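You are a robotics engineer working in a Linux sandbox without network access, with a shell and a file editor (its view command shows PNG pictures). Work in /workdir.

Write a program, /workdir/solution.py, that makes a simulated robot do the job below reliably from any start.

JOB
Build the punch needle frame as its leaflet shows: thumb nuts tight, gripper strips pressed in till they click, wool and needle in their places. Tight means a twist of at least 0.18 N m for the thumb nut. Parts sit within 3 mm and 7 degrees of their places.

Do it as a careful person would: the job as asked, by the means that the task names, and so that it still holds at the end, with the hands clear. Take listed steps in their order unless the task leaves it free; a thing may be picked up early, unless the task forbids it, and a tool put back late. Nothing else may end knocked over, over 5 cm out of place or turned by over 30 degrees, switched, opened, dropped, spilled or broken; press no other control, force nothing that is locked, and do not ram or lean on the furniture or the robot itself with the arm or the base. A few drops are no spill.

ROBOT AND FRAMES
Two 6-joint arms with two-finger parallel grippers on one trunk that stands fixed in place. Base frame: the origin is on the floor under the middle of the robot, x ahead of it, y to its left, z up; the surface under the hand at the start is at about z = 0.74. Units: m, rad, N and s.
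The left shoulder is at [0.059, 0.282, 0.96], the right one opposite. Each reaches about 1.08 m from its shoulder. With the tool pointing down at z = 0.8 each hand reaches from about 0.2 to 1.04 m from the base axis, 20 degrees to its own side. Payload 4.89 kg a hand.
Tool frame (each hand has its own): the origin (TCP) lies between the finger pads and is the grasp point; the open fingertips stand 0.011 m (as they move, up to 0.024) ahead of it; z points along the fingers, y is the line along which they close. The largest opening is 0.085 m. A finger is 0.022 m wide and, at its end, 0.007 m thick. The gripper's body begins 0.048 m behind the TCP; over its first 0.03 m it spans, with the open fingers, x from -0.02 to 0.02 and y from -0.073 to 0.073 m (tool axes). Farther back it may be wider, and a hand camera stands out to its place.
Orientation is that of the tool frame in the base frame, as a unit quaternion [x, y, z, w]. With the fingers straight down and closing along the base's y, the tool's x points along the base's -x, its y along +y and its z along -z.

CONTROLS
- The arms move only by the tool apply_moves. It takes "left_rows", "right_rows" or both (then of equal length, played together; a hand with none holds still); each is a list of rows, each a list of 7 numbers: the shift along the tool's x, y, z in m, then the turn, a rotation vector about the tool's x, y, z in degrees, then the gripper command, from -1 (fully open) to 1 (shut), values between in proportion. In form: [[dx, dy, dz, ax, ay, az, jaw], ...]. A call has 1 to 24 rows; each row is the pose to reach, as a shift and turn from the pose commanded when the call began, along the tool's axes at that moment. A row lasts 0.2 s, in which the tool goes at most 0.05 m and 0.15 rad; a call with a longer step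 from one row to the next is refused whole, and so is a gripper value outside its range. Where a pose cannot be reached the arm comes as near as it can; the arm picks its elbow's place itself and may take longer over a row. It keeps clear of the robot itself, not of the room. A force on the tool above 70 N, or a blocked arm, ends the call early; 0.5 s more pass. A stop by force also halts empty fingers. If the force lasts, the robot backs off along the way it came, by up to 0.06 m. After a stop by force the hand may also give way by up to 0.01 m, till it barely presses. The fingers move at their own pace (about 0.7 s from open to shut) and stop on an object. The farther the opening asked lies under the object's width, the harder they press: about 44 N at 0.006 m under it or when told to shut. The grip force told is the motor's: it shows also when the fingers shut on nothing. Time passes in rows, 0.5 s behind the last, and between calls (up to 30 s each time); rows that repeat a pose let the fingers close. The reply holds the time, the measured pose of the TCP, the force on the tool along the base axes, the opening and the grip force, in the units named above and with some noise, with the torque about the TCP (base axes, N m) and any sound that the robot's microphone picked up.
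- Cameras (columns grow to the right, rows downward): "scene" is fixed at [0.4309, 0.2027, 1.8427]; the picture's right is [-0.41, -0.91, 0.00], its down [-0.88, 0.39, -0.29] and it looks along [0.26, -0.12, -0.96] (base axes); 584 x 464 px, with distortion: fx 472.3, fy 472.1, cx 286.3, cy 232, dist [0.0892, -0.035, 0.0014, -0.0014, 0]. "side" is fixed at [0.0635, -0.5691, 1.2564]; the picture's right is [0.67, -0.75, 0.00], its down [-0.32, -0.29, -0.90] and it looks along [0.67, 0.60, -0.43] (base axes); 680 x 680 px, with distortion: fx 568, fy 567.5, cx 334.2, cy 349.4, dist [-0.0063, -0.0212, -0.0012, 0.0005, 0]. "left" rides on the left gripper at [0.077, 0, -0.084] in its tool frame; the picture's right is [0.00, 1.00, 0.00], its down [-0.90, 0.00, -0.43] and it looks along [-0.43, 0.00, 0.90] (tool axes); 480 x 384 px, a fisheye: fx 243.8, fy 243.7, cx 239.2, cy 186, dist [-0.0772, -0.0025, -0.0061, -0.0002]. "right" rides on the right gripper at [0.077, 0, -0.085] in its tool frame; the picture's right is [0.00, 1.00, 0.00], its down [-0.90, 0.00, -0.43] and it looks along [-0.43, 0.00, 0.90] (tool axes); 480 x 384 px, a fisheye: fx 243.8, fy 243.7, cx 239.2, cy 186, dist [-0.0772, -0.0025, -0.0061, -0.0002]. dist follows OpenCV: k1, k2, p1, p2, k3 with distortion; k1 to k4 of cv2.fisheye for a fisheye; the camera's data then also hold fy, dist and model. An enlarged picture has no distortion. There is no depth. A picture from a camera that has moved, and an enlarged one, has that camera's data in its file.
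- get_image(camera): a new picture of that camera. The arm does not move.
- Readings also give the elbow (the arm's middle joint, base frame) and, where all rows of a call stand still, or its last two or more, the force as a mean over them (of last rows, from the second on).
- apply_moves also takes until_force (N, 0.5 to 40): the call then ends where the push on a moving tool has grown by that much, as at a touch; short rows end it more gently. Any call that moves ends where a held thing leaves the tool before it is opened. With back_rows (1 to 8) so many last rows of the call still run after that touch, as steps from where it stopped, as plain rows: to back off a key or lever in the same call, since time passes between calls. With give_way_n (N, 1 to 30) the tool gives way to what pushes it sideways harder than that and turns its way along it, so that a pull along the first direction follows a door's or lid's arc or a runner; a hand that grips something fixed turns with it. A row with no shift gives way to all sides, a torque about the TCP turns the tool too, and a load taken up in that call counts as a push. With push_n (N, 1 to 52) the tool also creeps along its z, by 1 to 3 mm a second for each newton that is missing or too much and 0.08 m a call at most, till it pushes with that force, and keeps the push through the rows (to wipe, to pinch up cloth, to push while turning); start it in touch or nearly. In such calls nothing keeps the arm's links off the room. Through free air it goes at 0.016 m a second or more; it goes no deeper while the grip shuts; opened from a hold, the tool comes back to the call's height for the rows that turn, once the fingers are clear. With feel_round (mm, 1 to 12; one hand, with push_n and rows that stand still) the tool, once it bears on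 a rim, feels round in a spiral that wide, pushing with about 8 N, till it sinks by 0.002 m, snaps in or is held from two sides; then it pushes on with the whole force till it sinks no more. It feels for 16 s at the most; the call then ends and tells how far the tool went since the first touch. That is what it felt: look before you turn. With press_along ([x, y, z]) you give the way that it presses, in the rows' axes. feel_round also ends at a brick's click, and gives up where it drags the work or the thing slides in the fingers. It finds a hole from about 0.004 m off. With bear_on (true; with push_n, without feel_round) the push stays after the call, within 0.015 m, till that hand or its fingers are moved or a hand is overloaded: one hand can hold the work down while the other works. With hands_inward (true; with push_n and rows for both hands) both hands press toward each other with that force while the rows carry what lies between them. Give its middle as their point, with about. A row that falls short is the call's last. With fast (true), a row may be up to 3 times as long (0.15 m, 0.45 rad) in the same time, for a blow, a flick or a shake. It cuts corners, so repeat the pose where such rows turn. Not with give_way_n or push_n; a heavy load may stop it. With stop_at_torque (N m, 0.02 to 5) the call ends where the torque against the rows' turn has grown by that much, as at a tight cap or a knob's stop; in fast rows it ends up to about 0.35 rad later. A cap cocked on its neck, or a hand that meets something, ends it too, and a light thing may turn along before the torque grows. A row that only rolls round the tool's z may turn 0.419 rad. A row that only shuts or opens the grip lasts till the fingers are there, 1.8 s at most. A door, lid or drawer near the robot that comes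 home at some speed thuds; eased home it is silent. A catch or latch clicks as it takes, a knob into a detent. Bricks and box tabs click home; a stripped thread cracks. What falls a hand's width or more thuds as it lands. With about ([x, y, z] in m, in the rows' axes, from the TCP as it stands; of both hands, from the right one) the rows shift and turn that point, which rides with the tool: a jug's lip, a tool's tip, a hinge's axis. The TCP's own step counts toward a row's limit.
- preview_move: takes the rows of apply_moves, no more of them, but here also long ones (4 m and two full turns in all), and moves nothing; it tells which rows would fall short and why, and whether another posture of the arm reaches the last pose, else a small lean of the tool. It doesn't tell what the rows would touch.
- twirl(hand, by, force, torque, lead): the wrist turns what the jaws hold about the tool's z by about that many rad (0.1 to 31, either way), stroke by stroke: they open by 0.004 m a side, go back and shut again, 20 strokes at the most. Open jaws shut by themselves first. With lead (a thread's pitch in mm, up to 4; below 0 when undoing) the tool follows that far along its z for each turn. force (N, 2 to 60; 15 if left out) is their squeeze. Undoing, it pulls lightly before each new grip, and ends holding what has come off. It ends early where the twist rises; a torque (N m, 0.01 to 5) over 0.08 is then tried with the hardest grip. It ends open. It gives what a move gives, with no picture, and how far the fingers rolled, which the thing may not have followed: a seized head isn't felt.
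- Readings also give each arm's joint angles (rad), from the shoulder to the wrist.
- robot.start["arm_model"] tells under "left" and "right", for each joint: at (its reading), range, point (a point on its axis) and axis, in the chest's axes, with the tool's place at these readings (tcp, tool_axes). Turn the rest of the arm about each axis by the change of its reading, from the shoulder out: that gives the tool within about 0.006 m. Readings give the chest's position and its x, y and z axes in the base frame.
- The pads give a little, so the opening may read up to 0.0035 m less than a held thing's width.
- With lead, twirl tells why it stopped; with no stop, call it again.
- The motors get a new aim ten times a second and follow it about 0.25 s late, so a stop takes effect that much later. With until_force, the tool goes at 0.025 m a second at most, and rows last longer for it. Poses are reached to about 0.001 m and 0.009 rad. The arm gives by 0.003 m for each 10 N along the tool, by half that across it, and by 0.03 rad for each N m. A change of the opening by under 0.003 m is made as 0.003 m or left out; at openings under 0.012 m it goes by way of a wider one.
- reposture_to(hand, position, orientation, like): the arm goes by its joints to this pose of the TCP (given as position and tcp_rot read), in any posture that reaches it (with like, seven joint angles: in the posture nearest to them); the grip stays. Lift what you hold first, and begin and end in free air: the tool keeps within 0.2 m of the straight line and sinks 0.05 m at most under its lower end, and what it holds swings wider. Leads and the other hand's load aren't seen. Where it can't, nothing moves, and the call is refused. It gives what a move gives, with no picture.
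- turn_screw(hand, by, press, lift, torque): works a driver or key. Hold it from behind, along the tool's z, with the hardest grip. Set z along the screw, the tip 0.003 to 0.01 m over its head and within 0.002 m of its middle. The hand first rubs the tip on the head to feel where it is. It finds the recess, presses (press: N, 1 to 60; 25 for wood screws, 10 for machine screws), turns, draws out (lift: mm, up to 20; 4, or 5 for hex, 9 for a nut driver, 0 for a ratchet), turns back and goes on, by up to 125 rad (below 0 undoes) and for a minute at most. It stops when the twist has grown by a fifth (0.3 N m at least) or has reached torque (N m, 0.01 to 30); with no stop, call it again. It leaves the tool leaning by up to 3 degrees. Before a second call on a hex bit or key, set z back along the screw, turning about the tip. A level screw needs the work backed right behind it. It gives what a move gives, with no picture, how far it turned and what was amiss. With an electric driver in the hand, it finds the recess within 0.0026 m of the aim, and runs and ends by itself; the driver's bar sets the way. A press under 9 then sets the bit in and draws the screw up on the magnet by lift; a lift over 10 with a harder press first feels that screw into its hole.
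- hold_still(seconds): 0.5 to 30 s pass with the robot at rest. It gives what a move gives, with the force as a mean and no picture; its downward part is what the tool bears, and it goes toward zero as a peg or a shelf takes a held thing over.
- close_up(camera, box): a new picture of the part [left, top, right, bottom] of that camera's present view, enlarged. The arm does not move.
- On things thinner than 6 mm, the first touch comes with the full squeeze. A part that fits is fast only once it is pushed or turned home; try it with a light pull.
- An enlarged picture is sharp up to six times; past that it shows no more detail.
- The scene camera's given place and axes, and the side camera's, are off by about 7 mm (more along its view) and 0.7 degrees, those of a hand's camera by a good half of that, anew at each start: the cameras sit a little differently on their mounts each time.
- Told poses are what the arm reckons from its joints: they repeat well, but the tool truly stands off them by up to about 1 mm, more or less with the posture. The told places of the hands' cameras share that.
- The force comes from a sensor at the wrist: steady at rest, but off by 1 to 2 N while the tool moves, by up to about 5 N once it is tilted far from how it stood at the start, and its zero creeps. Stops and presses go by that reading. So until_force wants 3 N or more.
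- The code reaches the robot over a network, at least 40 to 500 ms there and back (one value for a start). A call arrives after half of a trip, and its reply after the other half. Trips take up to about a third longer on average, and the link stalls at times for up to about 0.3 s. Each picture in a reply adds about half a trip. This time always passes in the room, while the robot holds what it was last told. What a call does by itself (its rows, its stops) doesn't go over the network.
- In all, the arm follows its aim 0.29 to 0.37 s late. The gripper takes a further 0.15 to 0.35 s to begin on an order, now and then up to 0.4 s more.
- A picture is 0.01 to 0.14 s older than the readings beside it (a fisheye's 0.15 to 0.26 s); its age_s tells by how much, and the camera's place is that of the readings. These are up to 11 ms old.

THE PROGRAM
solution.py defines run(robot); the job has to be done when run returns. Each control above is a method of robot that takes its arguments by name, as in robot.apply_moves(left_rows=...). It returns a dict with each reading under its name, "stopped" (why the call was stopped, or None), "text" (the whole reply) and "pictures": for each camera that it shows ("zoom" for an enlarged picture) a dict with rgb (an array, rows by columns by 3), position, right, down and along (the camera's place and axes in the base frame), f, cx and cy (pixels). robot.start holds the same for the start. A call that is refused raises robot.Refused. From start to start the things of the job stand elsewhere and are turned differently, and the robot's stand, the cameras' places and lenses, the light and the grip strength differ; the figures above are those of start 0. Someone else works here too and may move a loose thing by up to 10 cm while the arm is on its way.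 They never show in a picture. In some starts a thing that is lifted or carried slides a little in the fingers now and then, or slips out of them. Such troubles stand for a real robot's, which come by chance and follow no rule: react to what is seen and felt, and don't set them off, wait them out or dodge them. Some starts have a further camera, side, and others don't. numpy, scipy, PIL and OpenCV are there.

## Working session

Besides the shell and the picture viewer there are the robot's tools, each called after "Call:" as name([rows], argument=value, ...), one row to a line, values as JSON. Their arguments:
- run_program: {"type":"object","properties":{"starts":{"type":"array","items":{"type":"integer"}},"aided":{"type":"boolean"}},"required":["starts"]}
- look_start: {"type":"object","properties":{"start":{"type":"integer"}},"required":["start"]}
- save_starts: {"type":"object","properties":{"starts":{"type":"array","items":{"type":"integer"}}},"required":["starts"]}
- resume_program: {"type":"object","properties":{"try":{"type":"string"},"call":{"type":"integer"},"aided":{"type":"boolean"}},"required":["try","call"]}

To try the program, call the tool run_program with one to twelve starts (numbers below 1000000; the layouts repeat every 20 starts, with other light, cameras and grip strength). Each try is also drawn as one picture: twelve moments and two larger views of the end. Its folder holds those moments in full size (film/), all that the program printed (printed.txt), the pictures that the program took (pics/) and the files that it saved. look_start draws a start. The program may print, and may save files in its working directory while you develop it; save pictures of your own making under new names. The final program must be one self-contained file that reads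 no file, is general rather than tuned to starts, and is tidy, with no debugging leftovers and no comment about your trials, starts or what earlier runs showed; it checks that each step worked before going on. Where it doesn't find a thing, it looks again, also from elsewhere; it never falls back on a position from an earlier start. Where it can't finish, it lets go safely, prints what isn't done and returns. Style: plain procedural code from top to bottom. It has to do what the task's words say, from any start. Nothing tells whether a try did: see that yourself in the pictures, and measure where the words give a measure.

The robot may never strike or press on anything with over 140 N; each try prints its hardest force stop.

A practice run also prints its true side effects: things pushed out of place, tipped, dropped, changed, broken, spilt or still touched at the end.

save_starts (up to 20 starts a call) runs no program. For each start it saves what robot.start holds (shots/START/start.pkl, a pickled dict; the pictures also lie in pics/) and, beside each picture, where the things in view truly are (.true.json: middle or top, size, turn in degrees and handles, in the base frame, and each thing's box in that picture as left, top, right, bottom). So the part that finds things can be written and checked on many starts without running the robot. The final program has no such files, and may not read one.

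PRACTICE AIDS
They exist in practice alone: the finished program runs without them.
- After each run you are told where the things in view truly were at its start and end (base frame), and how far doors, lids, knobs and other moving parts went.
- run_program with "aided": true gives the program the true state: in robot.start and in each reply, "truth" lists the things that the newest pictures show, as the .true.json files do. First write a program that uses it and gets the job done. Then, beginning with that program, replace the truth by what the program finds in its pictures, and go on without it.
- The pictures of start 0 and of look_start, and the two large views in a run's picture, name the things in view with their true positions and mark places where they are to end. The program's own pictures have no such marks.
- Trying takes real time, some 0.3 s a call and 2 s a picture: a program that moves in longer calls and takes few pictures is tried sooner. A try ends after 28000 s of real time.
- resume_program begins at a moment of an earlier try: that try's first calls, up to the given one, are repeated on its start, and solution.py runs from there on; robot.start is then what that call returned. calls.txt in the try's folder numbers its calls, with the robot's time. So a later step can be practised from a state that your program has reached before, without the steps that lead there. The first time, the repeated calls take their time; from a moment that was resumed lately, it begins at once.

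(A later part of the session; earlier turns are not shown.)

```bash
cd /workdir; cat src/p2_see.py
```

```text
# ---------------------------------------------------------------- seeing

LENS = pose((0.077, 0, -0.0845), (0, -0.4457, 0)) @ pose(turn=(0, 0, np.pi / 2))
SIGHT = unit(np.array([-0.22, 0, 1]))
mount = {hand: np.eye(4) for hand in HANDS}
wood = {hand: np.array([0.23, -0.37, 5.24]) for hand in HANDS}


def pixels(picture, points):
    """Where points, given in the camera's frame, show in the picture."""
    return points[..., :2] / np.maximum(points[..., 2:], 1e-3) * picture["f"] + picture["centre"]


def eye_of(picture):
    return picture["told"] @ mount[picture["hand"]]


def sample(image, at):
    """The image at those pixels, and which of them lie in it."""
    column, row = np.rint(at[..., 0]).astype(int), np.rint(at[..., 1]).astype(int)
    inside = (column > 2) & (row > 2) & (column < image.shape[1] - 3) & (row < image.shape[0] - 3)
    return image[row * inside, column * inside], inside


def snap(hand, points, margin=0.01):
    """An enlarged picture of the points, with a mask of what the hands leave free."""
    camera = link["cameras"][hand]
    local = put(inv(tool[hand] @ LENS), points)
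    angle = np.minimum(np.arctan2(norm(local[:, :2], axis=1), local[:, 2]), 0.8)
    at = unit(local[:, :2]) * (angle * (1 + camera["dist"][0] * angle ** 2) * camera["f"])[:, None]
    height, width = camera["rgb"].shape[:2]
    half = np.clip(np.ptp(at, axis=0).max() / 2 + margin / norm(local, axis=1).min() * camera["f"], 30, 165)
    middle = (at.min(0) + at.max(0)) / 2 + [camera["cx"], camera["cy"]]
    middle = np.clip(middle, half, [width - half, height - half])
    shot = call("close_up", camera=hand, box=[int(v) for v in (*middle - half, *middle + half)])["pictures"]["zoom"]
    axes = Rotation.from_matrix(np.stack([shot["right"], shot["down"], shot["along"]], 1))
    picture = dict(hand=hand, told=pose(shot["position"], axes.as_rotvec()), f=shot["f"],
                   centre=np.array([shot["cx"], shot["cy"]]), rgb=shot["rgb"], maps={},
                   smooth=cv2.GaussianBlur(shot["rgb"].astype(np.float32), (0, 0), 0.7))
    free = np.ones(shot["rgb"].shape[:2], np.uint8)
    for block in gripper(readings[hand + "_opening"])[:8]:
        corners = put(inv(eye_of(picture)) @ tool[hand], shell(block, 1.0, -0.002))
        at = np.clip(pixels(picture, corners), -3000, 3000).astype(np.int32)
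        cv2.fillConvexPoly(free, cv2.convexHull(at), 0)
    picture["free"] = free
    picture["beside"] = [(gripper(readings[OTHER[hand] + "_opening"]), tool[OTHER[hand]])]
    return picture


def outline(kind, eye):
    """Points and directions along the edges that an eye (in the thing's frame) sees of it."""
    edges = [kind["edges"]]
    for block in kind["solids"][kind["solids"][:, 6] > 0]:
        away = (eye - block[:3])[:2]
        for side in (-1, 1) if norm(away) > 1.5 * block[3] else ():
            angle = np.arctan2(away[1], away[0]) + side * np.arccos(block[3] / norm(away))
            out = np.array([np.cos(angle), np.sin(angle), 0])
            edges.append(stroke(block[:3] + out * block[3] - UP * block[5],
                                block[:3] + out * block[4] + UP * block[5], kind["spacing"]))
    edges = np.vstack(edges)
    return edges[~hidden(kind["own"], edges[:, :3], eye, 0.0003)]


def screens(picture, thing):
    """What may hide a thing in a picture: the other things, held or not, and the other hand."""
    return pack(picture["beside"] + [(t["kind"]["solids"], t["pose"]) for t in things if t is not thing])


def unhidden(picture, screen, seen_as, points):
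    """Which of a thing's points show; seen_as is its pose in the camera's frame."""
    eye = eye_of(picture)
    free, inside = sample(picture["free"], pixels(picture, put(seen_as, points)))
    return inside & (free > 0) & ~hidden(screen, put(eye @ seen_as, points), eye[:3, 3], 0.0007)


def match_edges(picture, kind, screen, seen_as, width):
    """Pairs the outline with the steps in colour nearby: points, normals, pixels and weights."""
    edges = outline(kind, inv(seen_as)[:3, 3])
    edges = edges[unhidden(picture, screen, seen_as, edges[:, :3])]
    at = pixels(picture, put(seen_as, edges[:, :3]))
    along = unit(pixels(picture, put(seen_as, edges[:, :3] + 1e-4 * edges[:, 3:])) - at)
    normal = along[:, ::-1] * [1, -1]
    if not len(edges):
        return edges[:, :3], normal, at, np.zeros(0)
    offsets = np.arange(-int(2.5 * width) - 3, int(2.5 * width) + 4)
    profile = 0
    for aside in (-1.2, 0, 1.2):
        line = ((at + aside * along)[:, None] + offsets[:, None] * normal[:, None]).astype(np.float32)
        profile += cv2.remap(picture["smooth"], line, None, cv2.INTER_LINEAR, borderMode=cv2.BORDER_REPLICATE) / 3
    change = norm(profile[:, 2:] - profile[:, :-2], axis=2)
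    before, here, after = change[:, :-2], change[:, 1:-1], change[:, 2:]
    peak = (here > before) & (here >= after) & (here > 7)
    offsets = offsets[2:-2] + peak * 0.5 * (before - after) / np.minimum(before - 2 * here + after, -1e-6)
    best = np.arange(len(at)), (np.minimum(here * peak, 60) * np.exp(-0.5 * (offsets / (1.5 * width)) ** 2)).argmax(1)
    return edges[:, :3], normal, at + offsets[best][:, None] * normal, np.minimum((here * peak)[best], 40) / 40


def align(views, seen_as, leeway, reach):
    """Fits x so that for each of the views (picture, thing) the thing, at its pose seen_as(x) in the camera's
    frame, meets the edges. leeway is how far each x is likely from 0; reach is how far off the edges may be, in m."""
    x, leeway = np.zeros(len(leeway)), np.array(leeway)
    screen = [screens(picture, thing) for picture, thing in views]
    widest = max(reach * p["f"] / norm(put(T, t["kind"]["middle"])) for (p, t), T in zip(views, seen_as(x)))
    for width in np.r_[np.geomspace(max(widest, 1.5), 1, 6), 1]:
        pairs = [match_edges(p, t["kind"], s, T, width) for (p, t), s, T in zip(views, screen, seen_as(x))]

        def misfit(x):
            return np.concatenate([((pixels(p, put(T, points)) - at) * normal).sum(1)
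                                   for (p, _), T, (points, normal, at, _) in zip(views, seen_as(x), pairs)])

        errors, strength, step = misfit(x), np.concatenate([pair[3] for pair in pairs]), 0 * x
        slopes = np.stack([(misfit(x + 1e-5 * axis) - errors) / 1e-5 for axis in np.eye(len(x))], 1)
        for _ in range(6):
            weights = 0.1 * strength / (1 + ((errors + slopes @ step) / width) ** 2) ** 2 / width
            normal_matrix = slopes.T @ (slopes * weights[:, None]) + np.diag(leeway ** -2.0)
            step = -np.linalg.solve(normal_matrix, slopes.T @ (weights * errors) + x / leeway ** 2)
        x = x + step
    return x


def tints(rgb):
    logs = np.log(rgb.astype(np.float32) + 8)
    return np.stack([logs[..., 0] - logs[..., 1], logs[..., 2] - logs[..., 1], logs[..., 1]], -1)


def likeness(rgb, hand, kind):
    """From 0 to 1: how well colours go with that kind of thing."""
    tint, spread = kind["tint"]
    return np.exp(-(((tints(rgb) - wood[hand] - tint) / spread) ** 2).sum(-1) ** 2 / 8)


def quality(picture, parts):
    """From 0 to 1: how well the picture's edges and colours bear out the parts at their poses."""
    found = []
    for part in parts:
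        kind, seen_as, screen = part["kind"], inv(eye_of(picture)) @ part["pose"], screens(picture, part)
        slack = max(1.2, 0.0007 * picture["f"] / norm(put(seen_as, kind["middle"])))
        points, normal, at, strength = match_edges(picture, kind, screen, seen_as, slack / 1.2)
        met = (norm(pixels(picture, put(seen_as, points)) - at, axis=1) < slack) * np.minimum(2 * strength, 1)
        skin = kind["skin"][~hidden(kind["own"], kind["skin"], inv(seen_as)[:3, 3], 0.0003)]
        skin = skin[unhidden(picture, screen, seen_as, skin)]
        colours = sample(picture["smooth"], pixels(picture, put(seen_as, skin)))[0]
        found.append((met, normal, likeness(colours, picture["hand"], kind)))
    met, normal, alike = (np.concatenate(column) for column in zip(*found))
    if len(met) < 20 or len(alike) < 3:
        return 0.0
    weakest = np.linalg.eigvals(inv(normal.T @ normal + np.eye(2)) @ ((normal.T * met) @ normal + 0.5 * np.eye(2))).real.min()
    return met.mean() ** 0.65 * weakest ** 0.35 * min(1, alike.mean() / 0.6)


def refit(pictures, thing, leeway, reach, frame=None):
    """Corrects a thing's pose (the base's with the legs and rails on it); leeway holds for shifts and turns
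    in frame (default: about its middle, in base axes). Returns the worst of the pictures' qualities."""
    frame = pose(middle_of(thing)) if frame is None else frame
    move(thing, thing["pose"])
    parts = [thing] + [t for t in riders(thing) if t["name"] in ("leg", "long rail", "short rail")]
    views = list(itertools.product(pictures, parts))
    chains = [(inv(eye_of(p)) @ frame, inv(frame) @ t["pose"]) for p, t in views]

    def seen_as(x):
        change = pose(x[:3], x[3:])
        return [outer @ change @ inner for outer, inner in chains]

    x = align(views, seen_as, leeway, reach)
    move(thing, frame @ pose(x[:3], x[3:]) @ chains[0][1])
    return min(quality(picture, parts) for picture in pictures)


def settle(pictures, thing, leeway, scatter, tries, frame=None):
    """Refits a thing, and until the fit is clear does so again from poses scattered around; keeps the best."""
    frame = pose(middle_of(thing)) if frame is None else frame
    start, chance = thing["pose"], np.random.default_rng(0)
    best = (-1, 0.0, start)
    for k in range(tries):
        size = 0 if k < 2 else 0.3 + 0.7 * k / tries
        x = size * chance.normal(size=6) * scatter
        around = best[2] if k % 2 else start
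        thing["pose"] = frame @ pose(x[:3], x[3:]) @ inv(frame) @ around
        score = refit(pictures, thing, leeway, 0.003, frame)
        change = inv(frame) @ thing["pose"] @ inv(start) @ frame
        far = norm(np.r_[change[:3, 3], turn_of(change)] / np.add(scatter, leeway))
        best = max(best, (score - 0.04 * far, score, thing["pose"]), key=lambda trial: trial[0])
        if best[1] > CLEAR:
            break
    move(thing, best[2])
    return best[1]


def coarse_maps(picture, scale):
    """The picture shrunk, and for eight directions how clear an edge runs near each pixel."""
    if scale not in picture["maps"]:
        small = cv2.resize(picture["smooth"], None, fx=scale, fy=scale, interpolation=cv2.INTER_AREA)
        dx, dy = (cv2.Sobel(small, -1, *order) / 4 for order in ((1, 0), (0, 1)))
        change = [norm(np.cos(a) * dx + np.sin(a) * dy, axis=2) for a in np.arange(8) * np.pi / 8]
        clear = np.clip((np.stack(change, -1) - np.stack(change[4:] + change[:4], -1) - 4) / 24, 0, 1)
        clear = 0.6 * cv2.dilate(clear, np.ones((3, 3))) + 0.4 * clear
        free = cv2.resize(picture["free"], small.shape[1::-1], interpolation=cv2.INTER_NEAREST)
        picture["maps"][scale] = small, np.float32(np.vstack(clear.transpose(2, 0, 1))), np.float32(free)
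    return picture["maps"][scale]


def guesses(picture, name, around, radius, rests):
    """Likely poses of such a thing within radius of a point, the likeliest first."""
    kind, eye = KINDS[name], eye_of(picture)
    view, step = inv(eye), np.clip(kind["size"] / 50, 0.002, 0.006)
    scale = min(1.0, round(2 * norm(eye[:3, 3] - around) / picture["f"] / step * 20) / 20 + 0.05)
    small, clear, free = coarse_maps(picture, scale)
    alike = np.float32(likeness(small, picture["hand"], kind)) * free
    offsets = grid(*[np.arange(-radius, radius + step, step)] * 2)
    spots = np.c_[offsets + around[:2], floor_at(offsets + around[:2]) if name not in FIXTURES else 0 * offsets[:, 0] + TABLE]

    def where(points, shifts):
        """The shrunk picture's pixels of the points, for each of the shifts."""
        local = [np.add.outer(a, b, dtype=np.float32) for a, b in zip(put(view, shifts).T, view[:3, :3] @ points.T)]
        zoom, centre = np.float32(picture["f"] * scale) / local[2], np.float32((picture["centre"] + 0.5) * scale - 0.5)
        return local[0] * zoom + centre[0], local[1] * zoom + centre[1]

    def read(image, at):
        return cv2.remap(image, *at, cv2.INTER_NEAREST)

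    found = []
    for rest in rests:
        upright = rest[2, 2] > 0.9
        span = 2 * np.pi / (kind["folds"] if upright else 1)
        extent = norm(put(rest, kind["hull"])[:, :2], axis=1).max()
        yaws = np.linspace(0, span, 1 if upright and kind["folds"] > 4 else int(span * extent / step / 1.5) + 1, endpoint=False)
        wide = int(0.008 / step * 4) + 1
        hopeful, inside = sample(cv2.dilate(alike, np.ones((wide, wide))), np.hstack(where(put(rest, [kind["middle"]]), spots)))
        places = spots[inside & (hopeful > 0.5)]
        tiles = np.floor((places[:, :2] - around[:2]) / max(0.08, extent) + 0.5) @ [1, 100]
        for tile, yaw in itertools.product(np.unique(tiles), yaws):
            shifts = places[tiles == tile]
            T = flat(0, 0, 0, yaw) @ rest
            local_eye = put(inv(T), eye[:3, 3] - shifts.mean(0))
            skin = kind["skin"][::len(kind["skin"]) // 60 + 1]
            at = where(put(T, skin[~hidden(kind["own"], skin, local_eye, 0.0003)]), shifts)
            colour = np.minimum(read(alike, at).sum(1) / np.maximum(read(free, at).sum(1), 1) / 0.7, 1)
            shifts, colour = shifts[colour > 0.5], colour[colour > 0.5]
            if not len(shifts):
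                continue
            edges = outline(kind, local_eye)
            edges = edges[::len(edges) // 70 + 1]
            at = where(put(T, edges[:, :3]), shifts)
            ahead = where(put(T, edges[:, :3] + 1e-3 * edges[:, 3:]), shifts[:1])
            direction = np.rint(np.arctan2(at[0][:1] - ahead[0], ahead[1] - at[1][:1]) * 8 / np.pi) % 8
            shown = read(free, at)
            edge = (read(clear, (at[0], at[1] + direction * len(free))) * shown).sum(1)
            scores = colour * edge / np.maximum(shown.sum(1), 0.8 * len(edges))
            found += [(scores[i], shifted(T, shifts[i])) for i in np.argsort(-scores)[:40] if scores[i] > 0.25]
    best = []
    for _, T in sorted(found, key=lambda pair: -pair[0]):
        if len(best) < 10 and all(norm((T - other)[:3, 3]) > 4 * step or (T[:3, :3] * other[:3, :3]).sum() < 2.7 for other in best):
            best.append(T)
    return best


LEVEL = (0.01, 0.01, 0.001, 0.002, 0.002, 0.1)
UNSURE = (0.01, 0.01, 0.008, 0.015, 0.015, 0.1)
CLOSE = (0.002, 0.002, 0.001, 0.002, 0.002, 0.02)
GOOD, SURE, CLEAR = 0.45, 0.62, 0.76


def overlaps(thing, other):
    """Whether two things would take up the same room."""
    return any((distances(b["kind"]["own"], put(inv(b["pose"]) @ a["pose"], a["kind"]["core"])).min(0) < 0).mean() > 0.2
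               for a, b in ((thing, other), (other, thing)) if a["kind"]["size"] <= b["kind"]["size"])


def spot(views, name, count, upset=False, leeway=LEVEL):
    """Adds up to count such things, the clearest in the views (picture, point, radius); returns them."""
    kind, trials = KINDS[name], []
    for picture, around, radius in views:
        for T in guesses(picture, name, around, radius, kind["rests"][:None if upset else 1]):
            trial = dict(name=name, kind=kind, pose=T)
            trials.append((refit([picture], trial, leeway, np.clip(kind["size"] / 60, 0.002, 0.005)), trial))
    spotted = []
    for score, trial in sorted(trials, key=lambda pair: -pair[0]):
        if score > GOOD and len(spotted) < count and not any(overlaps(trial, t) for t in things if t["name"] != "rack"):
            spotted.append(add(name, trial["pose"]))
            spotted[-1]["score"] = score
    return spotted


def viewpoint(hand, point, distance, like):
    """A tool pose, as like the given one as reach and room allow, whose camera looks at the point."""
    leans = [(0, 0, 0)] + [size * np.array([np.cos(a), np.sin(a), 0]) for size in (0.2, 0.4, 0.6) for a in np.arange(8) * np.pi / 4]
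    poses, costs = [], []
    for lean, yaw in itertools.product(leans, np.arange(-5, 7) * np.pi / 6):
        T = pose(turn=lean) @ flat(0, 0, 0, yaw) @ pose(turn=turn_of(like))
        poses.append(shifted(T, point - put(T, LENS[:3, 3] + distance * SIGHT)))
        costs.append(norm(lean) + 0.3 * abs(yaw))
    spare, _, _, joints = posture(hand, np.array(poses))
    packed, balls = obstacles(), hand_balls(hand)
    usable = (spare > 0.01) & (arm_clearance(packed, joints) > 0.02)
    for k in np.argsort(costs):
        if usable[k] and poses[k][2, 2] < -0.5 and clearance(packed, poses[k], balls, 0.02) >= 0.02:
            return poses[k]
    raise Setback(f"the {hand} hand cannot look there")


def look(hand, point, distance, radius, like=DOWN):
    """Goes to look at what lies within radius of a point."""
    travel(hand, viewpoint(hand, point, distance, like))
    return snap(hand, point + radius * np.array([[1, 0, 0], [-1, 0, 0], [0, 1, 0], [0, -1, 0]]), 0)


def calibrate(hand, base):
    """Finds how the camera truly sits on the hand, and the wood's colour, from views of the base."""
    pictures, sightings = [], []
    for yaw, lean, aside, distance in ((0, 0, 0, 0.4), (1.4, 0.3, 0.04, 0.3), (0, -0.3, 0, 0.27), (-1.4, 0, -0.04, 0.3)):
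        point = put(base["pose"], (aside, 0, 0))
        like = flat(0, 0, 0, yaw) @ DOWN @ pose(turn=(0, lean, 0))
        picture = look(hand, point, distance, 0.2, like)
        before = base["pose"]
        forget(base)
        seen = spot([(picture, before[:3, 3], 0.025)], "base", 1, leeway=UNSURE)
        things[:] = [t for t in things if t["name"] != "base"] + [base]
        if seen:
            pictures.append(picture)
            sightings.append(inv(eye_of(picture)) @ seen[0]["pose"])
    if len(pictures) < 3:
        raise Setback("the base does not show where it was")
    corners = shell(base["kind"]["solids"][0], 1.0)
    leeway = np.array([0.02, 0.02, 0.001, 1e-4, 1e-4, 0.1] + [0.004] * 3 + [0.008] * 3)

    def seen_as(x):
        return [inv(p["told"] @ pose(x[6:9], x[9:])) @ base["pose"] @ pose(x[:3], x[3:6]) for p in pictures]

    def misfit(x):
        errors = [pixels(p, put(T, corners)) - pixels(p, put(S, corners)) for p, T, S in zip(pictures, seen_as(x), sightings)]
        return np.r_[np.ravel(errors) / 3, x / leeway]

    rough = least_squares(misfit, np.zeros(12), x_scale=leeway, loss="soft_l1").x
    x = rough + align([(picture, base) for picture in pictures], lambda x: seen_as(rough + x), leeway, 0.004)
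    base["pose"], mount[hand] = base["pose"] @ pose(x[:3], x[3:6]), pose(x[6:9], x[9:])
    if min(quality(picture, [base]) for picture in pictures) < GOOD:
        raise Setback("the views of the base do not agree")
    board = put(inv(eye_of(pictures[0])) @ base["pose"], grid(np.linspace(-0.12, 0.1, 20), np.linspace(-0.06, 0.06, 20), [0]))
    wood[hand] = np.median(tints(sample(pictures[0]["smooth"], pixels(pictures[0], board))[0]), 0)


def find_pins(pictures, strip):
    """Rolls a strip's pose to the side on which the pictures show its rows of pins."""
    kind, T = strip["kind"], strip["pose"]
    along = np.arange(0.005 - kind["size"] / 2, kind["size"] / 2 - 0.005, 0.0005)
    rolls = [turned(T, T[:3, 0] * k * np.pi / 2, middle_of(strip)) for k in range(4)]
    ripples = []
    for roll in rolls:
        ripple = 0
        for picture, row in itertools.product(pictures, (-0.0035, 0, 0.0035)):
            seen_as, strongest = inv(eye_of(picture)) @ roll, 0
            for line in (grid(along, [row + aside], [height]) for aside in (-7e-4, 0, 7e-4) for height in (0.0145, 0.0153)):
                shows = unhidden(picture, screens(picture, strip), seen_as, line)
                shows &= ~hidden(kind["own"], line, inv(seen_as)[:3, 3], 0)
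                if shows.sum() > 60:
                    grey = sample(picture["rgb"], pixels(picture, put(seen_as, line[shows])))[0].mean(1)
                    steps = np.clip(np.diff(grey), -60, 60)
                    strongest = max(strongest, abs((steps * np.exp(2j * np.pi * along[shows][1:] / 0.004)).mean()))
            ripple += strongest
        ripples.append(ripple)
    strip["ripples"] = ripples
    if max(ripples) < 2:
        ripples = [-roll[2, 2] for roll in rolls]
    strip["pose"] = rolls[int(np.argmax(ripples))]


def nearer_hand(point):
    return "left" if point[1] > 0.05 else "right"


def picture_of(hand, thing, margin=0.02):
    return snap(hand, put(thing["pose"], thing["kind"]["hull"]), margin)


def two_views(hand, thing, margin):
    """Pictures of a thing from aslant and from above."""
    length = thing["pose"][:3, 2 if thing["kind"]["folds"] > 2 else 0]
    yaw = np.arctan(length[1] / (length[0] + 1e-9)) if abs(length[2]) < 0.7 else 0
    pictures = []
    for lean in ((0.4 * HANDS[hand], 0, 0), (0, 0, 0)):
        like = flat(0, 0, 0, yaw) @ DOWN @ pose(turn=lean)
        travel(hand, viewpoint(hand, middle_of(thing), 0.19 + 0.35 * thing["kind"]["size"], like))
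        pictures.append(picture_of(hand, thing, margin))
    return pictures


def measure(pictures, thing):
    """Fits a thing to pictures from two sides, first as lying flat, then as lying anyhow; returns the quality."""
    start = thing["pose"]
    score = settle(pictures, thing, (0.004, 0.004, 0.001, 0.002, 0.002, 0.04), (0.004, 0.004, 0.001, 0, 0, 0.04), 6)
    if score < CLEAR:
        lying_flat, thing["pose"] = thing["pose"], thing["pose"] if score > GOOD else start
        anyhow = settle(pictures, thing, (0.005, 0.005, 0.005, 0.04, 0.04, 0.05), (0.005, 0.005, 0.005, 0.06, 0.06, 0.06), 16)
        if anyhow < score + 0.06:
            thing["pose"] = lying_flat
        score = max(score, anyhow)
    return score


def examine(thing):
    """Measures a loose thing from two sides; forgets it if the pictures do not bear it out."""
    pictures = two_views(nearer_hand(middle_of(thing)), thing, 0.03)
    score = measure(pictures, thing)
    if "strip" in thing["name"]:
        find_pins(pictures, thing)
        score = measure(pictures, thing)
    if score < GOOD:
        forget(thing)
        raise Setback(f"the {thing['name']} is not where it was seen")
    level(thing)


def level(thing):
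    """Takes a thing that lies nearly flat to lie quite flat."""
    T = thing["pose"]
    axis = np.abs(T[2, :3]).argmax()
    lean = np.cross(T[:3, axis] * np.sign(T[2, axis]), UP)
    if norm(lean) < 0.05 and norm(lean) * thing["kind"]["size"] < 0.004:
        thing["pose"] = turned(T, lean, middle_of(thing))


def hunt(name, hint):
    """Searches the table for such a thing, near the hint first, and again from other sides."""
    centre = named("base")[0]["pose"][:3, 3]
    points = grid(centre[0] + np.array([-0.24, 0.02]), centre[1] + np.arange(-2, 3) * 0.27, [TABLE])
    points = [np.r_[hint[:2], TABLE], *points[np.argsort(norm(points - hint, axis=1))]]
    for yaw, point in itertools.product((0, 1.5), points):
        try:
            picture = look(nearer_hand(point), point, 0.36, 0.2, flat(0, 0, 0, yaw) @ DOWN)
        except Setback:
            continue
        for thing in spot([(picture, point, 0.19)], name, 1, upset=True):
            try:
                examine(thing)
                return thing
            except Setback:
                forget(thing)
    raise Setback(f"no {name} was found")


def find_base():
    """Finds the base and sets up both hand cameras on it."""
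    for x, y, yaw in ((0.72, 0.1, 0), (0.62, -0.15, 0), (0.62, 0.35, 0), (0.72, 0.1, 1.5), (0.55, 0.1, -1.5)):
        point = np.array([x, y, TABLE])
        for base in spot([(look(nearer_hand(point), point, 0.5, 0.3, flat(0, 0, 0, yaw) @ DOWN), point, 0.2)],
                         "base", 1, leeway=UNSURE):
            base["pose"] = flat(*base["pose"][:2, 3], TABLE + 0.024, turn_of(base["pose"])[2])
            try:
                for hand in HANDS:
                    calibrate(hand, base)
                return base
            except Setback:
                forget(base)
    raise Setback("the base was not found")


def survey(base):
    """Finds the trays around the base and the parts in and near them."""
    views = []
    for hand, x, y in (("right", -0.06, -0.33), ("right", -0.2, 0), ("left", -0.05, 0.36)):
        point = np.r_[base["pose"][:2, 3] + [x, y], TABLE]
        views.append((look(hand, point, 0.45, 0.26), point))
    for (picture, point), name in zip(views, ("wide tray", "narrow tray", "wide tray")):
        spot([(picture, point, 0.14)], name, 1)
    racks = []
    for holder, (picture, _), yaw in itertools.product(named("wide tray"), views[::2], (0, np.pi)):
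        T = holder["pose"] @ flat(0, 0, 0, yaw)
        trials = [dict(name=name, kind=KINDS[name], pose=T @ socket) for name, socket in SOCKETS]
        racks.append((np.mean([refit([picture], trial, CLOSE, 0.002) for trial in trials]), T))
    if racks and max(score for score, _ in racks) > 0.3:
        T = max(racks, key=lambda pair: pair[0])[1]
        for name, socket in [("rack", np.eye(4))] + SOCKETS:
            add(name, T @ socket)
    for name, count in (("wool", 1), ("nut", 4), ("long strip", 2), ("short strip", 2), ("long rail", 2), ("short rail", 2)):
        spot([(picture, point, 0.3) for picture, point in views], name, count, upset="strip" in name)
```

```bash
cd /workdir; cat src/p3_plan.py src/p4_job.py | head -c 29000
```

```text
# ---------------------------------------------------------------- planning

# Where a part may be held: the point (mm), the axis across which the fingers close, the width there,
# and how far the fingertips may reach past the point.
RAIL_HOLDS = [((x, 0, 10), 1, 30, (7, 3, -1)) for x in (0, -35, 35, -65, 65)]
RAIL_HOLDS += [((x, 0, 10), 2, 20, (10, 4)) for x in (0, -35, 35)]
STRIP_HOLDS = [((x, 0, 7), axis, width, (4, 2, -1.5)) for x in (0, -16, 16, -32, 32) for axis, width in ((1, 12), (2, 14))]
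HOLDS = {
    "leg": [((0, 0, z), 1, 26, (14, 8, 2)) for z in (80, 55, 32)],
    "spindle": [((0, 0, z), 1, 10, (12, 2, -2)) for z in (70, 45, 14)],
    "needle": [((0, 0, 100), 1, 20, (18,)), ((0, 0, 72), 1, 21, (8, 2)), ((0, 0, 42), 1, 20.5, (8, 2))],
    "wool": [((0, 0, 23), 1, 54, (12, 6))],
    "nut": [((0, 0, 10), 1, 27, (7, 4, 1))],
    "long rail": RAIL_HOLDS, "short rail": RAIL_HOLDS, "long strip": STRIP_HOLDS, "short strip": STRIP_HOLDS,
}
# How deep each part goes onto or into its place.
DEPTHS = {"leg": 0.018, "spindle": 0.019, "needle": 0.033, "wool": 0.066, "nut": 0.008,
          "long rail": 0.034, "short rail": 0.024, "long strip": 0.005, "short strip": 0.005}
# How far above its place a part stands before it is turned or pressed home.
PROUD = {"nut": 0.006, "long strip": 0.0014, "short strip": 0.0014}


def grasps_of(name, known={}):
    """The tool poses in a part's frame that hold it, with their widths and what speaks against each."""
    if name not in known:
        kind, found = KINDS[name], []
        pad = grid(np.linspace(-0.01, 0.01, 6), [0], np.linspace(-0.029, -0.001, 15))
        for (point, axis, width, bites), tilt, flip in itertools.product(HOLDS[name], np.arange(24), (0, np.pi)):
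            point, width = np.array(point) / 1000, width / 1000
            at = pose(point, ((axis - 1) * np.pi / 2, 0, 0)) @ DOWN @ pose(turn=(0, tilt * np.pi / 12, 0))
            for bite in bites:
                tips = at @ flat(0, 0, bite / 1000, flip)
                grasp = tips @ pose((0, 0, -fingertip(width)))
                cover = (distances(kind["own"], put(tips, pad)).min(0) < 0).mean()
                if cover > 0.06 and clearance(kind["own"], grasp, gripper_balls(width + 0.006), 0.002) >= 0.002:
                    lever = norm(np.cross(point - kind["middle"], UP))
                    found.append((grasp, width, 0.6 * (1 - min(cover / 0.35, 1)) + 6 * lever + 2 * abs(point[2] - HOLDS[name][0][0][2] / 1000)))
        known[name] = [np.array(column) for column in zip(*found)]
    return known[name]


def twins(thing, T):
    """The poses in which the thing is the same as at T."""
    folds = thing["kind"]["folds"]
    return [T @ flat(0, 0, 0, 2 * np.pi * k / folds) for k in range(folds)]


def rate_grasps(hand, thing, T, lift, grasps=None):
    """For each grasp, with the thing at T or a twin of it: the least cost (inf if the hand cannot
    come there and rise by lift), with that twin and the opening to come and go with."""
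    poses, widths, _ = grasps or grasps_of(thing["name"])
    costs, choices = np.full(len(poses), np.inf), [None] * len(poses)
    room = obstacles(thing)
    around, with_it = (near(packed, T[:3, 3], 0.3) for packed in (room, obstacles(thing, [(thing["kind"]["solids"], T)])))
    for twin in twins(thing, T):
        tools = twin @ poses
        spare, roll, _, joints = posture(hand, tools)
        spare = np.minimum(spare, posture(hand, shifted(tools, lift * UP))[0])
        lean = np.arccos(np.clip(-tools[:, 2, 2], -1, 1))
        ease = lean + 0.04 * roll ** 2 + 25 * np.maximum(0.012 - spare, 0)
        for k in np.flatnonzero((spare > 0) & (lean < 1.1) & (ease < costs)):
            if arm_clearance(room, joints[k:k + 1])[0] < 0.01:
                continue
            shut = clearance(around, tools[k], gripper_balls(widths[k]), 0.003)
            for slack in (0.006, 0.003) if shut > 0.001 else ():
                balls, gap = gripper_balls(widths[k] + 2 * slack), shut
                for height in (0, 0.015, 0.04, 0.07):
                    if gap > 0.001:
                        gap = clearance(with_it, shifted(tools[k], min(height, lift) * UP), balls, gap)
                cost = ease[k] + 300 * (0.003 - gap) + 40 * (0.006 - slack)
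                if gap > 0.001 and cost < costs[k]:
                    costs[k], choices[k] = cost, (twin, widths[k] + 2 * slack)
                if gap >= shut:
                    break
    return costs, choices


def meeting(giver, first, second):
    """A pose for a part in the air at which both hands can hold it with those grasps, or None."""
    between = unit(second[:3, 2] - first[:3, 2]) * HANDS[giver]
    onto_y = pose(turn=unit(np.cross(between, [0, 1, 1e-6])) * np.arccos(np.clip(between[1], -1, 1)))
    centre, packed = named("base")[0]["pose"][:3, 3], obstacles()
    options = []
    for height, yaw, spin in itertools.product((0.9, 0.96, 1.02), (0, -0.4, 0.4), np.arange(18) * np.pi / 9):
        T = flat(0, 0, 0, yaw) @ pose(turn=(0, spin, 0)) @ onto_y
        T = shifted(T, [centre[0] - 0.16, 0.05, height] - put(T, (first + second)[:3, 3] / 2))
        options.append((abs(yaw) + 10 * height + (T @ first)[2, 2] + (T @ second)[2, 2], T))
    for _, T in sorted(options, key=lambda pair: pair[0]):
        for hand, grasp in ((giver, first), (OTHER[giver], second)):
            tools = np.array([T @ grasp, T @ grasp @ pose((0, 0, -0.07))])
            spare, _, _, joints = posture(hand, tools)
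            if (spare.min() < 0.01 or tools[0, 2, 2] > 0.05 or arm_clearance(packed, joints).min() < 0.02
                    or clearance(packed, tools[0], gripper_balls(0.04), 0.02) < 0.02):
                break
        else:
            return T
    return None


def can_share(first, first_width, second, second_width):
    """Whether a second hand can come in, hold on and let the first one go."""
    if first[:3, 2] @ second[:3, 2] > 0.26:
        return False
    blocks = pack([(gripper(first_width + extra), first) for extra in (0, 0.012)])
    return all(clearance(blocks, second @ pose((0, 0, -back)), gripper_balls(second_width + extra), 0.004) >= 0.004
               for back, extra in ((0, 0), (0, 0.012), (0.02, 0.012), (0.04, 0.012)))


def route(thing, goal, depth, passing=False, picks=None):
    """The cheapest way to take a thing to the goal, in one hand or passing it to the other; or None."""
    poses, widths, flaws = grasps_of(thing["name"])
    picks = picks or {hand: rate_grasps(hand, thing, thing["pose"], 0.05) for hand in HANDS}
    puts = {hand: rate_grasps(hand, thing, goal, depth + 0.025)[0] + flaws for hand in HANDS}
    options = []
    for hand, (costs, _) in picks.items():
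        if passing:
            totals = (costs + flaws)[:, None] + puts[OTHER[hand]] + 1 + 1.5 * np.abs(poses[:, :3, 2] @ poses[:, :3, 2].T)
        else:
            totals = np.where(np.eye(len(costs)), costs + puts[hand], np.inf)
        options += [(totals[i, j], hand, i, j) for i, j in zip(*np.nonzero(totals < np.inf))]
    for cost, hand, i, j in sorted(options)[:4000]:
        if not passing or (can_share(poses[i], widths[i], poses[j], widths[j]) and meeting(hand, poses[i], poses[j]) is not None):
            twin, opening = picks[hand][1][i]
            return dict(cost=cost, hand=hand, twin=twin, opening=opening, grasp=poses[i], width=widths[i],
                        second=(poses[j], widths[j]) if passing else None, goal=goal, depth=depth)
    return None


def resting_places(thing):
    """Poses, with their depths, where a thing can be put down for a while; mid-table ones first."""
    kind, base, packed = thing["kind"], named("base")[0], obstacles(thing)
    if thing["name"] == "leg":
        for x, y in CORNERS:
            T = base["pose"] @ flat(x / 1000, y / 1000, -0.018)
            if not any(norm((leg["pose"] - T)[:2, 3]) < 0.02 for leg in named("leg")):
                yield T, DEPTHS["leg"]
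    rest = kind["rests"][1 if thing["name"] in ("leg", "spindle", "needle") else 0]
    places = []
    for holder in named(*FIXTURES):
        slab = holder["kind"]["solids"][0]
        for x, y, yaw in grid(*[np.arange(-3, 4) * half / 3.5 for half in slab[3:5]], (0, np.pi / 2)):
            T = holder["pose"] @ flat(x, y, slab[2] + slab[5], yaw) @ rest
            if (np.abs(put(inv(holder["pose"]) @ T, kind["hull"])[:, :2]) < slab[3:5] - 0.014).all():
                places.append(T)
    balls = np.c_[kind["hull"], 0 * kind["hull"][:, 0]]
    for T in sorted(places, key=lambda T: norm(T[:2, 3] - [0.55, 0.03])):
        if clearance(packed, shifted(T, 0.02 * UP), balls, 0.018) >= 0.018 and all(
                clearance(pack([(t["kind"]["solids"], t["pose"])]), T, balls, 0.018) >= 0.018
                for t in things if t is not thing and t["name"] not in FIXTURES):
            yield T, 0.0


def plan(thing, goal):
    """The next carry that gets a thing to the goal: straight there, by way of a resting place
    that both hands reach, or from hand to hand. None if there is no way."""
    picks = {hand: rate_grasps(hand, thing, thing["pose"], 0.05) for hand in HANDS}
    if all(costs.min() == np.inf for costs, _ in picks.values()):
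        return None
    depth = DEPTHS[thing["name"]]
    ways = [route(thing, goal, depth, picks=picks)]
    for passing in (False, True):
        if passing and not any(ways):
            ways.append(route(thing, goal, depth, True, picks))
        for place, place_depth in itertools.islice(resting_places(thing), 4):
            if any(way and way["cost"] < 1.6 for way in ways) or (passing and any(ways)):
                break
            first = route(thing, place, place_depth, passing, picks)
            before, thing["pose"] = thing["pose"], place
            then = first and route(thing, goal, depth)
            thing["pose"] = before
            if then:
                ways.append(dict(first, cost=first["cost"] + then["cost"] + 0.6))
    return min(filter(None, ways), key=lambda way: way["cost"], default=None)


# ---------------------------------------------------------------- handling

def close_on(hand, thing, grasp, width):
    """Shuts the fingers on a thing and checks that they hold it."""
    squeeze = 0.003 if thing["name"] == "wool" else 0.007
    opening = set_jaws(hand, width - squeeze)
    if not width - 0.0055 < opening < width + 0.004 or readings[hand + "_grip_force"] < 3:
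        set_jaws(hand, width + 0.012)
        raise Setback(f"the fingers missed the {thing['name']}")
    thing.update(hand=hand, grip=inv(grasp), width=width, seat=None)


def check_grip(hand, thing):
    """Measures how a thing sits in the hand, which it may have slid or swung in."""
    if not holds(hand, thing):
        raise Setback(f"the {thing['name']} has slipped out")
    pads = tool[hand] @ pose((0, 0, 0.012))
    before, hull = thing["pose"], put(thing["pose"], thing["kind"]["hull"])
    picture = snap(hand, hull[norm(hull - pads[:3, 3], axis=1) < 0.11], 0.012)
    if settle([picture], thing, (0.003, 0.001, 0.002, 0.004, 0.03, 0.01), (0.007, 0, 0.007, 0, 0.15, 0), 40, pads) < 0.35:
        thing["pose"] = before
        raise Setback(f"the {thing['name']} does not show in the hand")
    thing["grip"] = inv(tool[hand]) @ thing["pose"]


def take_hold(thing, way):
    """Takes a last look, comes down over the thing by feel and grips it."""
    hand, grasp = way["hand"], way["grasp"]
    thing["pose"] = thing["origin"] = way["twin"]
    set_jaws(hand, way["opening"])
    travel(hand, viewpoint(hand, middle_of(thing), 0.19 + 0.3 * thing["kind"]["size"], thing["pose"] @ grasp))
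    leeway = (0.003, 0.003, 0.0007, 0.002, 0.002, 0.02 if thing["kind"]["folds"] < 5 else 1e-4)
    if settle([picture_of(hand, thing)], thing, leeway, (0.003, 0.003, 0, 0, 0, 0), 4) < GOOD:
        forget(thing)
        raise Setback(f"the {thing['name']} has been moved")
    target = thing["pose"] @ grasp
    travel(hand, shifted(target, 0.045 * UP))
    trim(hand, shifted(target, 0.045 * UP))
    if feel(hand, -0.045 * UP) > 0.002:
        raise Setback(f"the fingers met something on their way to the {thing['name']}")
    close_on(hand, thing, grasp, way["width"])


def trim(hand, target, about=None):
    """Takes out most of what the arm has missed of a target pose, caring most for the point about."""
    about = target[:3, 3] if about is None else about
    for turning in (True, False):
        turn = turn_of(target @ inv(tool[hand]))
        turn *= turning * np.interp(norm(turn), (0.004, 0.0041, 0.008, 0.02), (0, 0.4, 0.4, 0.9))
        missed = about - put(tool[hand] @ inv(target), about)
        if norm(missed) > 0.0004 or turn.any():
            missed *= np.interp(norm(missed), (0.0006, 0.0015), (0.6, 1))
            follow(hand, [shifted(turned(aim[hand], turn, about), missed)])


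def let_go(hand, opening, away):
    thing = held_by(hand)
    if thing:
        thing["hand"] = None
    set_jaws(hand, opening)
    follow(hand, slide(aim[hand], shifted(aim[hand], away), 0.012))


def pass_over(giver, thing, grasp, width):
    """Passes a thing to the other hand, which takes it with that grasp."""
    taker, first, first_width = OTHER[giver], inv(thing["grip"]), thing["width"]
    T = meeting(giver, first, grasp)
    if T is None:
        raise Setback("the hands cannot meet")
    travel(giver, T @ first)
    check_grip(giver, thing)
    set_jaws(taker, width + 0.012)
    target = thing["pose"] @ grasp
    travel(taker, target @ pose((0, 0, -0.06)), alone=False)
    trim(taker, target @ pose((0, 0, -0.06)))
    try:
        if feel(taker, 0.06 * target[:3, 2]) > 0.002:
            raise Setback("the hands met too early")
        close_on(taker, thing, grasp, width)
    except Setback:
        follow(taker, slide(aim[taker], aim[taker] @ pose((0, 0, -0.06)), 0.012))
        raise
    let_go(giver, first_width + 0.012, -0.06 * aim[giver][:3, 2])
    park(giver)
    check_grip(taker, thing)


def check_base(hand, pictures):
    """Measures the base anew; if it is not where it was, looks for it from farther off."""
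    base = named("base")[0]
    before = base["pose"]
    if settle(pictures, base, (0.002, 0.002, 0.0007, 0.001, 0.001, 0.01), (0.004, 0.004, 0, 0, 0, 0.02), 2) > GOOD:
        return True
    move(base, before)
    picture = look(hand, before[:3, 3], 0.45, 0.28)
    trials = []
    for T in [before] + guesses(picture, "base", before[:3, 3], 0.13, base["kind"]["rests"]):
        move(base, min((T, T @ flat(0, 0, 0, np.pi)), key=lambda T: apart(T, before)[1]))
        trials.append((refit([picture], base, LEVEL, 0.005), base["pose"]))
    score, T = max(trials, key=lambda pair: pair[0])
    move(base, T if score > GOOD else before)
    return False


HOSTS = {"nut": "leg", "wool": "spindle", "long strip": "long rail", "short strip": "short rail"}
ANCHORS = {"leg": [(0, 0, 0.126)], "spindle": [(0, 0, 0.085)],
           "long rail": [(-0.07, 0, 0.02), (0.07, 0, 0.02)], "short rail": [(-0.04, 0, 0.02), (0.04, 0, 0.02)]}


def hosts_of(name, ideal):
    """The mounted parts that a part at this place of the base goes onto."""
    return [t for t in named(HOSTS.get(name)) if t["seat"] is not None
            and (np.abs((inv(ideal) @ t["ideal"])[:2, 3]) < [KINDS[name]["size"] / 2, 0.015]).all()]


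def goal_of(name, ideal):
    """Where a part is to be set down: over its place on the base, following the parts that it goes onto."""
    hosts = hosts_of(name, ideal)
    if hosts:
        planned, found = (np.vstack([put(t[key], ANCHORS[t["name"]]) for t in hosts]) for key in ("ideal", "seat"))
        (ax, ay, _), (bx, by, _) = planned[-1] - planned[0], found[-1] - found[0]
        turn = np.arctan2(ax * by - ay * bx, ax * bx + ay * by) * UP
        ideal = shifted(turned(ideal, turn, planned.mean(0)), (found - planned).mean(0) * [1, 1, 0])
    return shifted(named("base")[0]["pose"] @ ideal, PROUD.get(name, 0) * UP)


def take_aim(hand, thing, ideal):
    """From above a place on the base: measures the held thing, the base and the parts there.
    False if the hand had to go away to find the base."""
    base = named("base")[0]
    check_grip(hand, thing)
    picture = snap(hand, put(base["pose"] @ ideal, grid((-0.14, 0.14), (-0.14, 0.14), [0])), 0)
    if not check_base(hand, [picture]):
        return False
    for host in hosts_of(thing["name"], ideal):
        before = host["pose"]
        picture = picture_of(hand, host)
        if refit([picture], host, (0.0005, 0.0005, 0.0002, 0.003, 0.003, 0.005), 0.0015) > GOOD:
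            host["seat"] = inv(base["pose"]) @ host["pose"]
        else:
            host["pose"] = before
    return True


def lower(hand, thing, goal, depth):
    """Lowers a held thing into or onto the goal by feel; returns the opening to let go with."""
    base = named("base")[0]
    actual = ([inv(thing["grip"])], [thing["width"]], None)
    costs, choices = rate_grasps(hand, thing, goal, depth + 0.02, [np.array(column) for column in actual])
    if costs[0] == np.inf:
        raise Setback(f"the {thing['name']} cannot be put there as it is held")
    goal, opening = choices[0]
    on_base = depth > 0 and norm((goal - base["pose"])[:2, 3]) < 0.21
    ideal = inv(base["pose"]) @ goal
    if on_base and thing.get("ideal") is not None:
        ideal = min(twins(thing, thing["ideal"]), key=lambda T: apart(T, ideal)[1])
    for attempt in range(4):
        travel(hand, shifted(goal, (depth + 0.02) * UP) @ inv(thing["grip"]))
        if on_base:
            found = take_aim(hand, thing, ideal)
            goal = goal_of(thing["name"], ideal)
            if not found:
                continue
        entry = shifted(goal, (depth + 0.004) * UP) @ inv(thing["grip"])
        follow(hand, slide(aim[hand], entry, 0.008))
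        trim(hand, entry, goal[:3, 3])
        feel(hand, -(depth + 0.008) * UP)
        short = (thing["pose"] - goal)[2, 3]
        print("   lower", thing["name"], "short", round(short * 1000, 1))
        if short < 0.0025:
            return opening
        press(hand, 10, 1, feel_round=3)
        feel(hand, -max((thing["pose"] - goal)[2, 3] + 0.003, 0.001) * UP)
        short = (thing["pose"] - goal)[2, 3]
        print("   felt round", round(short * 1000, 1))
        if short < 0.0025:
            return opening
        follow(hand, slide(aim[hand], shifted(aim[hand], (depth + 0.02 - short) * UP), 0.008))
    raise Setback(f"the {thing['name']} does not go in")


def misplacement(thing, ideal):
    """How far a thing is from its place on the base: at its middle, in height at its ends, and in angle."""
    place, kind = named("base")[0]["pose"] @ ideal, thing["kind"]
    place = min(twins(thing, place), key=lambda T: apart(thing["pose"], T)[1])
    askew = apart(thing["pose"], place)[1] if kind["folds"] < 5 else np.arccos(np.clip(thing["pose"][2, 2], -1, 1))
    height = np.abs(put(thing["pose"], kind["hull"]) - put(place, kind["hull"]))[:, 2].max()
    return norm((middle_of(thing) - put(place, kind["middle"]))[:2]), height, askew


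def confirm(hand, thing, ideal):
    """Looks whether a part that was let go sits in its place, and if so counts it as mounted."""
    base = named("base")[0]
    pictures = two_views(hand, thing, 0.07)
    if not check_base(hand, pictures):
        raise Setback("the base did not show where it was")
    ideal = min(twins(thing, ideal), key=lambda T: apart(base["pose"] @ T, thing["pose"])[1])
    thing["pose"] = shifted(goal_of(thing["name"], ideal), -PROUD.get(thing["name"], 0) * UP)
    score = measure(pictures, thing)
    off, high, askew = misplacement(thing, ideal)
    print("   confirm", round(float(score), 2), round(off * 1000, 1), round(high * 1000, 1), round(np.degrees(askew), 1))
    if score < GOOD or off > 0.0026 or high > 0.0026 or askew > 0.1:
        raise Setback(f"the {thing['name']} does not sit in its place")
    seat = inv(base["pose"]) @ thing["pose"]
    thing.update(ideal=ideal, seat=flat(*seat[:2, 3], ideal[2, 3], turn_of(seat)[2]) if "rail" in thing["name"] else ideal)
    move(base, base["pose"])


def carry(thing, way):
    """Carries a thing as planned and lowers it; returns the hand and the opening to let go with."""
    take_hold(thing, way)
    follow(way["hand"], slide(aim[way["hand"]], shifted(aim[way["hand"]], 0.05 * UP), 0.008))
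    check_grip(way["hand"], thing)
    if way["second"]:
        pass_over(way["hand"], thing, *way["second"])
    hand = thing["hand"]
    return hand, lower(hand, thing, way["goal"], way["depth"])


def holds(hand, thing):
    return readings[hand + "_opening"] > thing["width"] - 0.0055 and readings[hand + "_grip_force"] > 3


def free_hands():
    """Puts down what a hand still holds, and notes what it has lost."""
    call("hold_still", seconds=0.5)
    for hand in HANDS:
        thing = held_by(hand)
        if not thing:
            continue
        thing["ideal"] = None
        for place, depth in itertools.islice(itertools.chain([(thing["origin"], 0.025)], resting_places(thing)), 12):
            if holds(hand, thing) and thing["hand"]:
                try:
                    let_go(hand, lower(hand, thing, place, depth), 0.04 * UP)
                except Setback:
                    continue
        if thing["hand"]:
            if holds(hand, thing):
                feel(hand, (TABLE - middle_of(thing)[2]) * UP)
            forget(thing)
            let_go(hand, thing["width"] + 0.012, 0.03 * UP)


PITCH, FLAT, TWIST = 0.001, np.pi / 6, 0.3


def swing(hand, nut, to_sink):
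    """How far back and how far on (clockwise from above) the hand can swing about a nut's axis."""
    packed, balls = obstacles(nut), gripper_balls(nut["width"] + 0.008)
    ends = []
    for way in (-1, 1):
        angles = way * np.arange(37) * np.pi / 36
        poses = np.array([shifted(turned(aim[hand], -a * UP, middle_of(nut)), -to_sink * UP) for a in angles])
        spare, roll, _, joints = posture(hand, poses)
        clear = [clearance(packed, T, balls, 0.001) > 0 for T in poses]
        free = (spare > 0) & (np.abs(np.diff(roll, prepend=roll[0])) < 1) & (arm_clearance(packed, joints) > 0.01) & clear
        ends.append(angles[max(np.argmin(np.r_[free, False]) - 1, 0)])
    return ends


def tighten(hand, nut):
    """Turns a held nut down its stud stroke by stroke, at last step by step until the twist is well over what is asked."""
    start, axis, seat = aim[hand], middle_of(nut), named("base")[0]["pose"] @ nut["ideal"]
    to_sink = max((nut["pose"] - seat)[2, 3], 0)
    back, on = swing(hand, nut, to_sink)
    nut["hand"], angle, turns, snug = None, 0.0, 0.0, False

    def at(a):
        return shifted(turned(start, -a * UP, axis), -min(turns * PITCH, to_sink) * UP)

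    while turns < 12 and on - back > FLAT:
        flats = int((angle - max(back, min(on, np.pi / 2) - np.pi)) / FLAT + 1e-6)
        jaws[hand] = nut["width"] + 0.008
        follow(hand, [aim[hand]] + [at(a) for a in np.linspace(angle, angle - flats * FLAT, 4 * flats + 1)])
        angle, idle = angle - flats * FLAT, readings[hand + "_wrist_torque"][2]
        jaws[hand] = nut["width"] - 0.007
        if snug:
            for angle in np.arange(angle, min(on, angle + 1), 0.03):
                follow(hand, [at(angle)])
                if readings[hand + "_wrist_torque"][2] - idle > TWIST and holds(hand, nut):
                    nut["pose"] = shifted(nut["pose"], -to_sink * UP)
                    return
            turns, snug = turns + 0.15, False
            continue
        end = min(on, angle + np.pi)
        poses = [aim[hand]] + [at(a) for a in np.linspace(angle, end, int((end - angle) / 0.144) + 2)[1:]]
        stopped = call("apply_moves", **rows(hand, poses), stop_at_torque=0.14)["stopped"]
        aim[hand], snug = tool[hand] if stopped else poses[-1], bool(stopped)
        swung = (1 - turn_of(aim[hand] @ inv(at(angle)))[2]) % (2 * np.pi) - 1
        angle, turns = angle + swung, turns + max(swung / (2 * np.pi), 0.1)
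        if not holds(hand, nut) or stopped and "torque" not in stopped:
            break
    let_go(hand, nut["width"] + 0.012, 0.04 * UP)
    raise Setback("the nut does not draw tight")


def click_in(hand, strip, grasp):
    """Presses on a strip with the shut fingers, harder and harder, until it is heard to click."""
    set_jaws(hand, 0)
    for along in (0, 0.3, -0.3):
        tips = strip["pose"] @ pose((along * strip["kind"]["size"], 0, 0.016), turn_of(grasp))
        target = shifted(tips @ pose((0, 0, -fingertip(0))), (0.02 + 0.011 * abs(tips[2, 0])) * UP)
        travel(hand, target)
        trim(hand, target)
        sits = abs(feel(hand, -0.026 * UP) - 0.0055) < 0.0035
        for force in (22, 36, 50):
            if sits and link["snaps"] == strip["snaps"]:
                press(hand, force, 2)
        follow(hand, slide(aim[hand], shifted(aim[hand], 0.03 * UP), 0.01))
        if link["snaps"] > strip["snaps"]:
            return
        if not sits:
            break
    raise Setback(f"the {strip['name']} does not click in")


# ---------------------------------------------------------------- the job

# The leaflet's steps, each with its parts and their poses on the base; within a step the order is free.
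STEPS = [[("spindle", flat(0.135, 0.06, -0.019))] + [("leg", flat(x, y, -0.018)) for x, y in np.array(CORNERS) / 1000],
         [("long rail", flat(-0.032, y, 0.0745)) for y in (0.085, -0.085)],
         [("short rail", flat(x, 0, 0.0745, np.pi / 2)) for x in (0.083, -0.147)],
         [("nut", flat(x, y, 0.0945)) for x, y in np.array(CORNERS) / 1000],
         [("long strip", flat(-0.032, y, 0.0885)) for y in (0.085, -0.085)]
         + [("short strip", flat(x, 0, 0.0885, np.pi / 2)) for x in (-0.147, 0.083)]
         + [("wool", flat(0.135, 0.06, 0)), ("needle", flat(0.135, -0.06, -0.011))]]


def choose(name, goal):
    """Finds and measures a loose part for the goal: one that is under way, else the nearest that gave least trouble."""
    loose = [t for t in named(name) if t["seat"] is None]
    if not loose:
        return hunt(name, last_seen.get(name, goal[:3, 3]))

    def rank(thing):
        distance = norm(middle_of(thing)[:2] - goal[:2, 3])
        return distance > 0.01, thing.get("trouble", 0), distance

    thing = min(loose, key=rank)
    thing["trouble"] = thing.get("trouble", 0) + 1
    examine(thing)
    return thing


def advance(name, ideal):
    """Brings one such part a step nearer to its place on the base; True once it is there."""
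    goal = goal_of(name, ideal)
    thing = choose(name, goal)
    off, high, askew = misplacement(thing, ideal)
    there = off < 0.003 and high < PROUD.get(name, 0) + 0.002 and askew < 0.1
    way = route(thing, thing["pose"], 0) if there and name in PROUD else None if there else plan(thing, goal)
    if not way and (name in PROUD or not there):
        raise Setback(f"there is no way to take the {name}")
    arrives = there or way["goal"] is goal
    thing.update(ideal=ideal if arrives else None, snaps=link["snaps"])
    hand, opening, grasp = (way["hand"], way["opening"], way["grasp"]) if way else (nearer_hand(goal[:3, 3]), None, None)
    if not there:
        hand, opening = carry(thing, way)
        grasp = inv(thing["grip"])
    elif name == "nut":
        take_hold(thing, way)
    if arrives and name == "nut":
        tighten(hand, thing)
    if not there or name == "nut":
        let_go(hand, opening, (0.04 + (0.03 if name == "wool" else 0)) * UP)
    if not arrives:
        thing["trouble"] = -1
        return False
    if "strip" in name:
        click_in(hand, thing, grasp)
    confirm(hand, thing, ideal)
    return True


def do_step(parts):
    """Mounts the parts of a step, coming back later to one that gives trouble; returns those that are left."""
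    queue, left = [(name, ideal, 0) for name, ideal in parts], []
    while queue:
        name, ideal, tries = queue.pop(0)
        try:
            if advance(name, ideal):
                continue
            turn = 0
        except Setback as setback:
            print(f"Setback: {setback}.")
            free_hands()
            turn = len(queue) if tries > 1 else 0
        if tries < TRIES:
            queue.insert(turn, (name, ideal, tries + 1))
        else:
            left.append(name)
    return left


TRIES = 5


def prepare(robot):
    link.update(robot=robot, cameras=robot.start["pictures"])
    note(robot.start)
    for hand in HANDS:
        aim[hand], jaws[hand] = tool[hand], readings[hand + "_opening"]
    for hand in HANDS:
        park(hand)
        set_jaws(hand, 0.02)
    survey(find_base())


def run(robot):
    prepare(robot)
```

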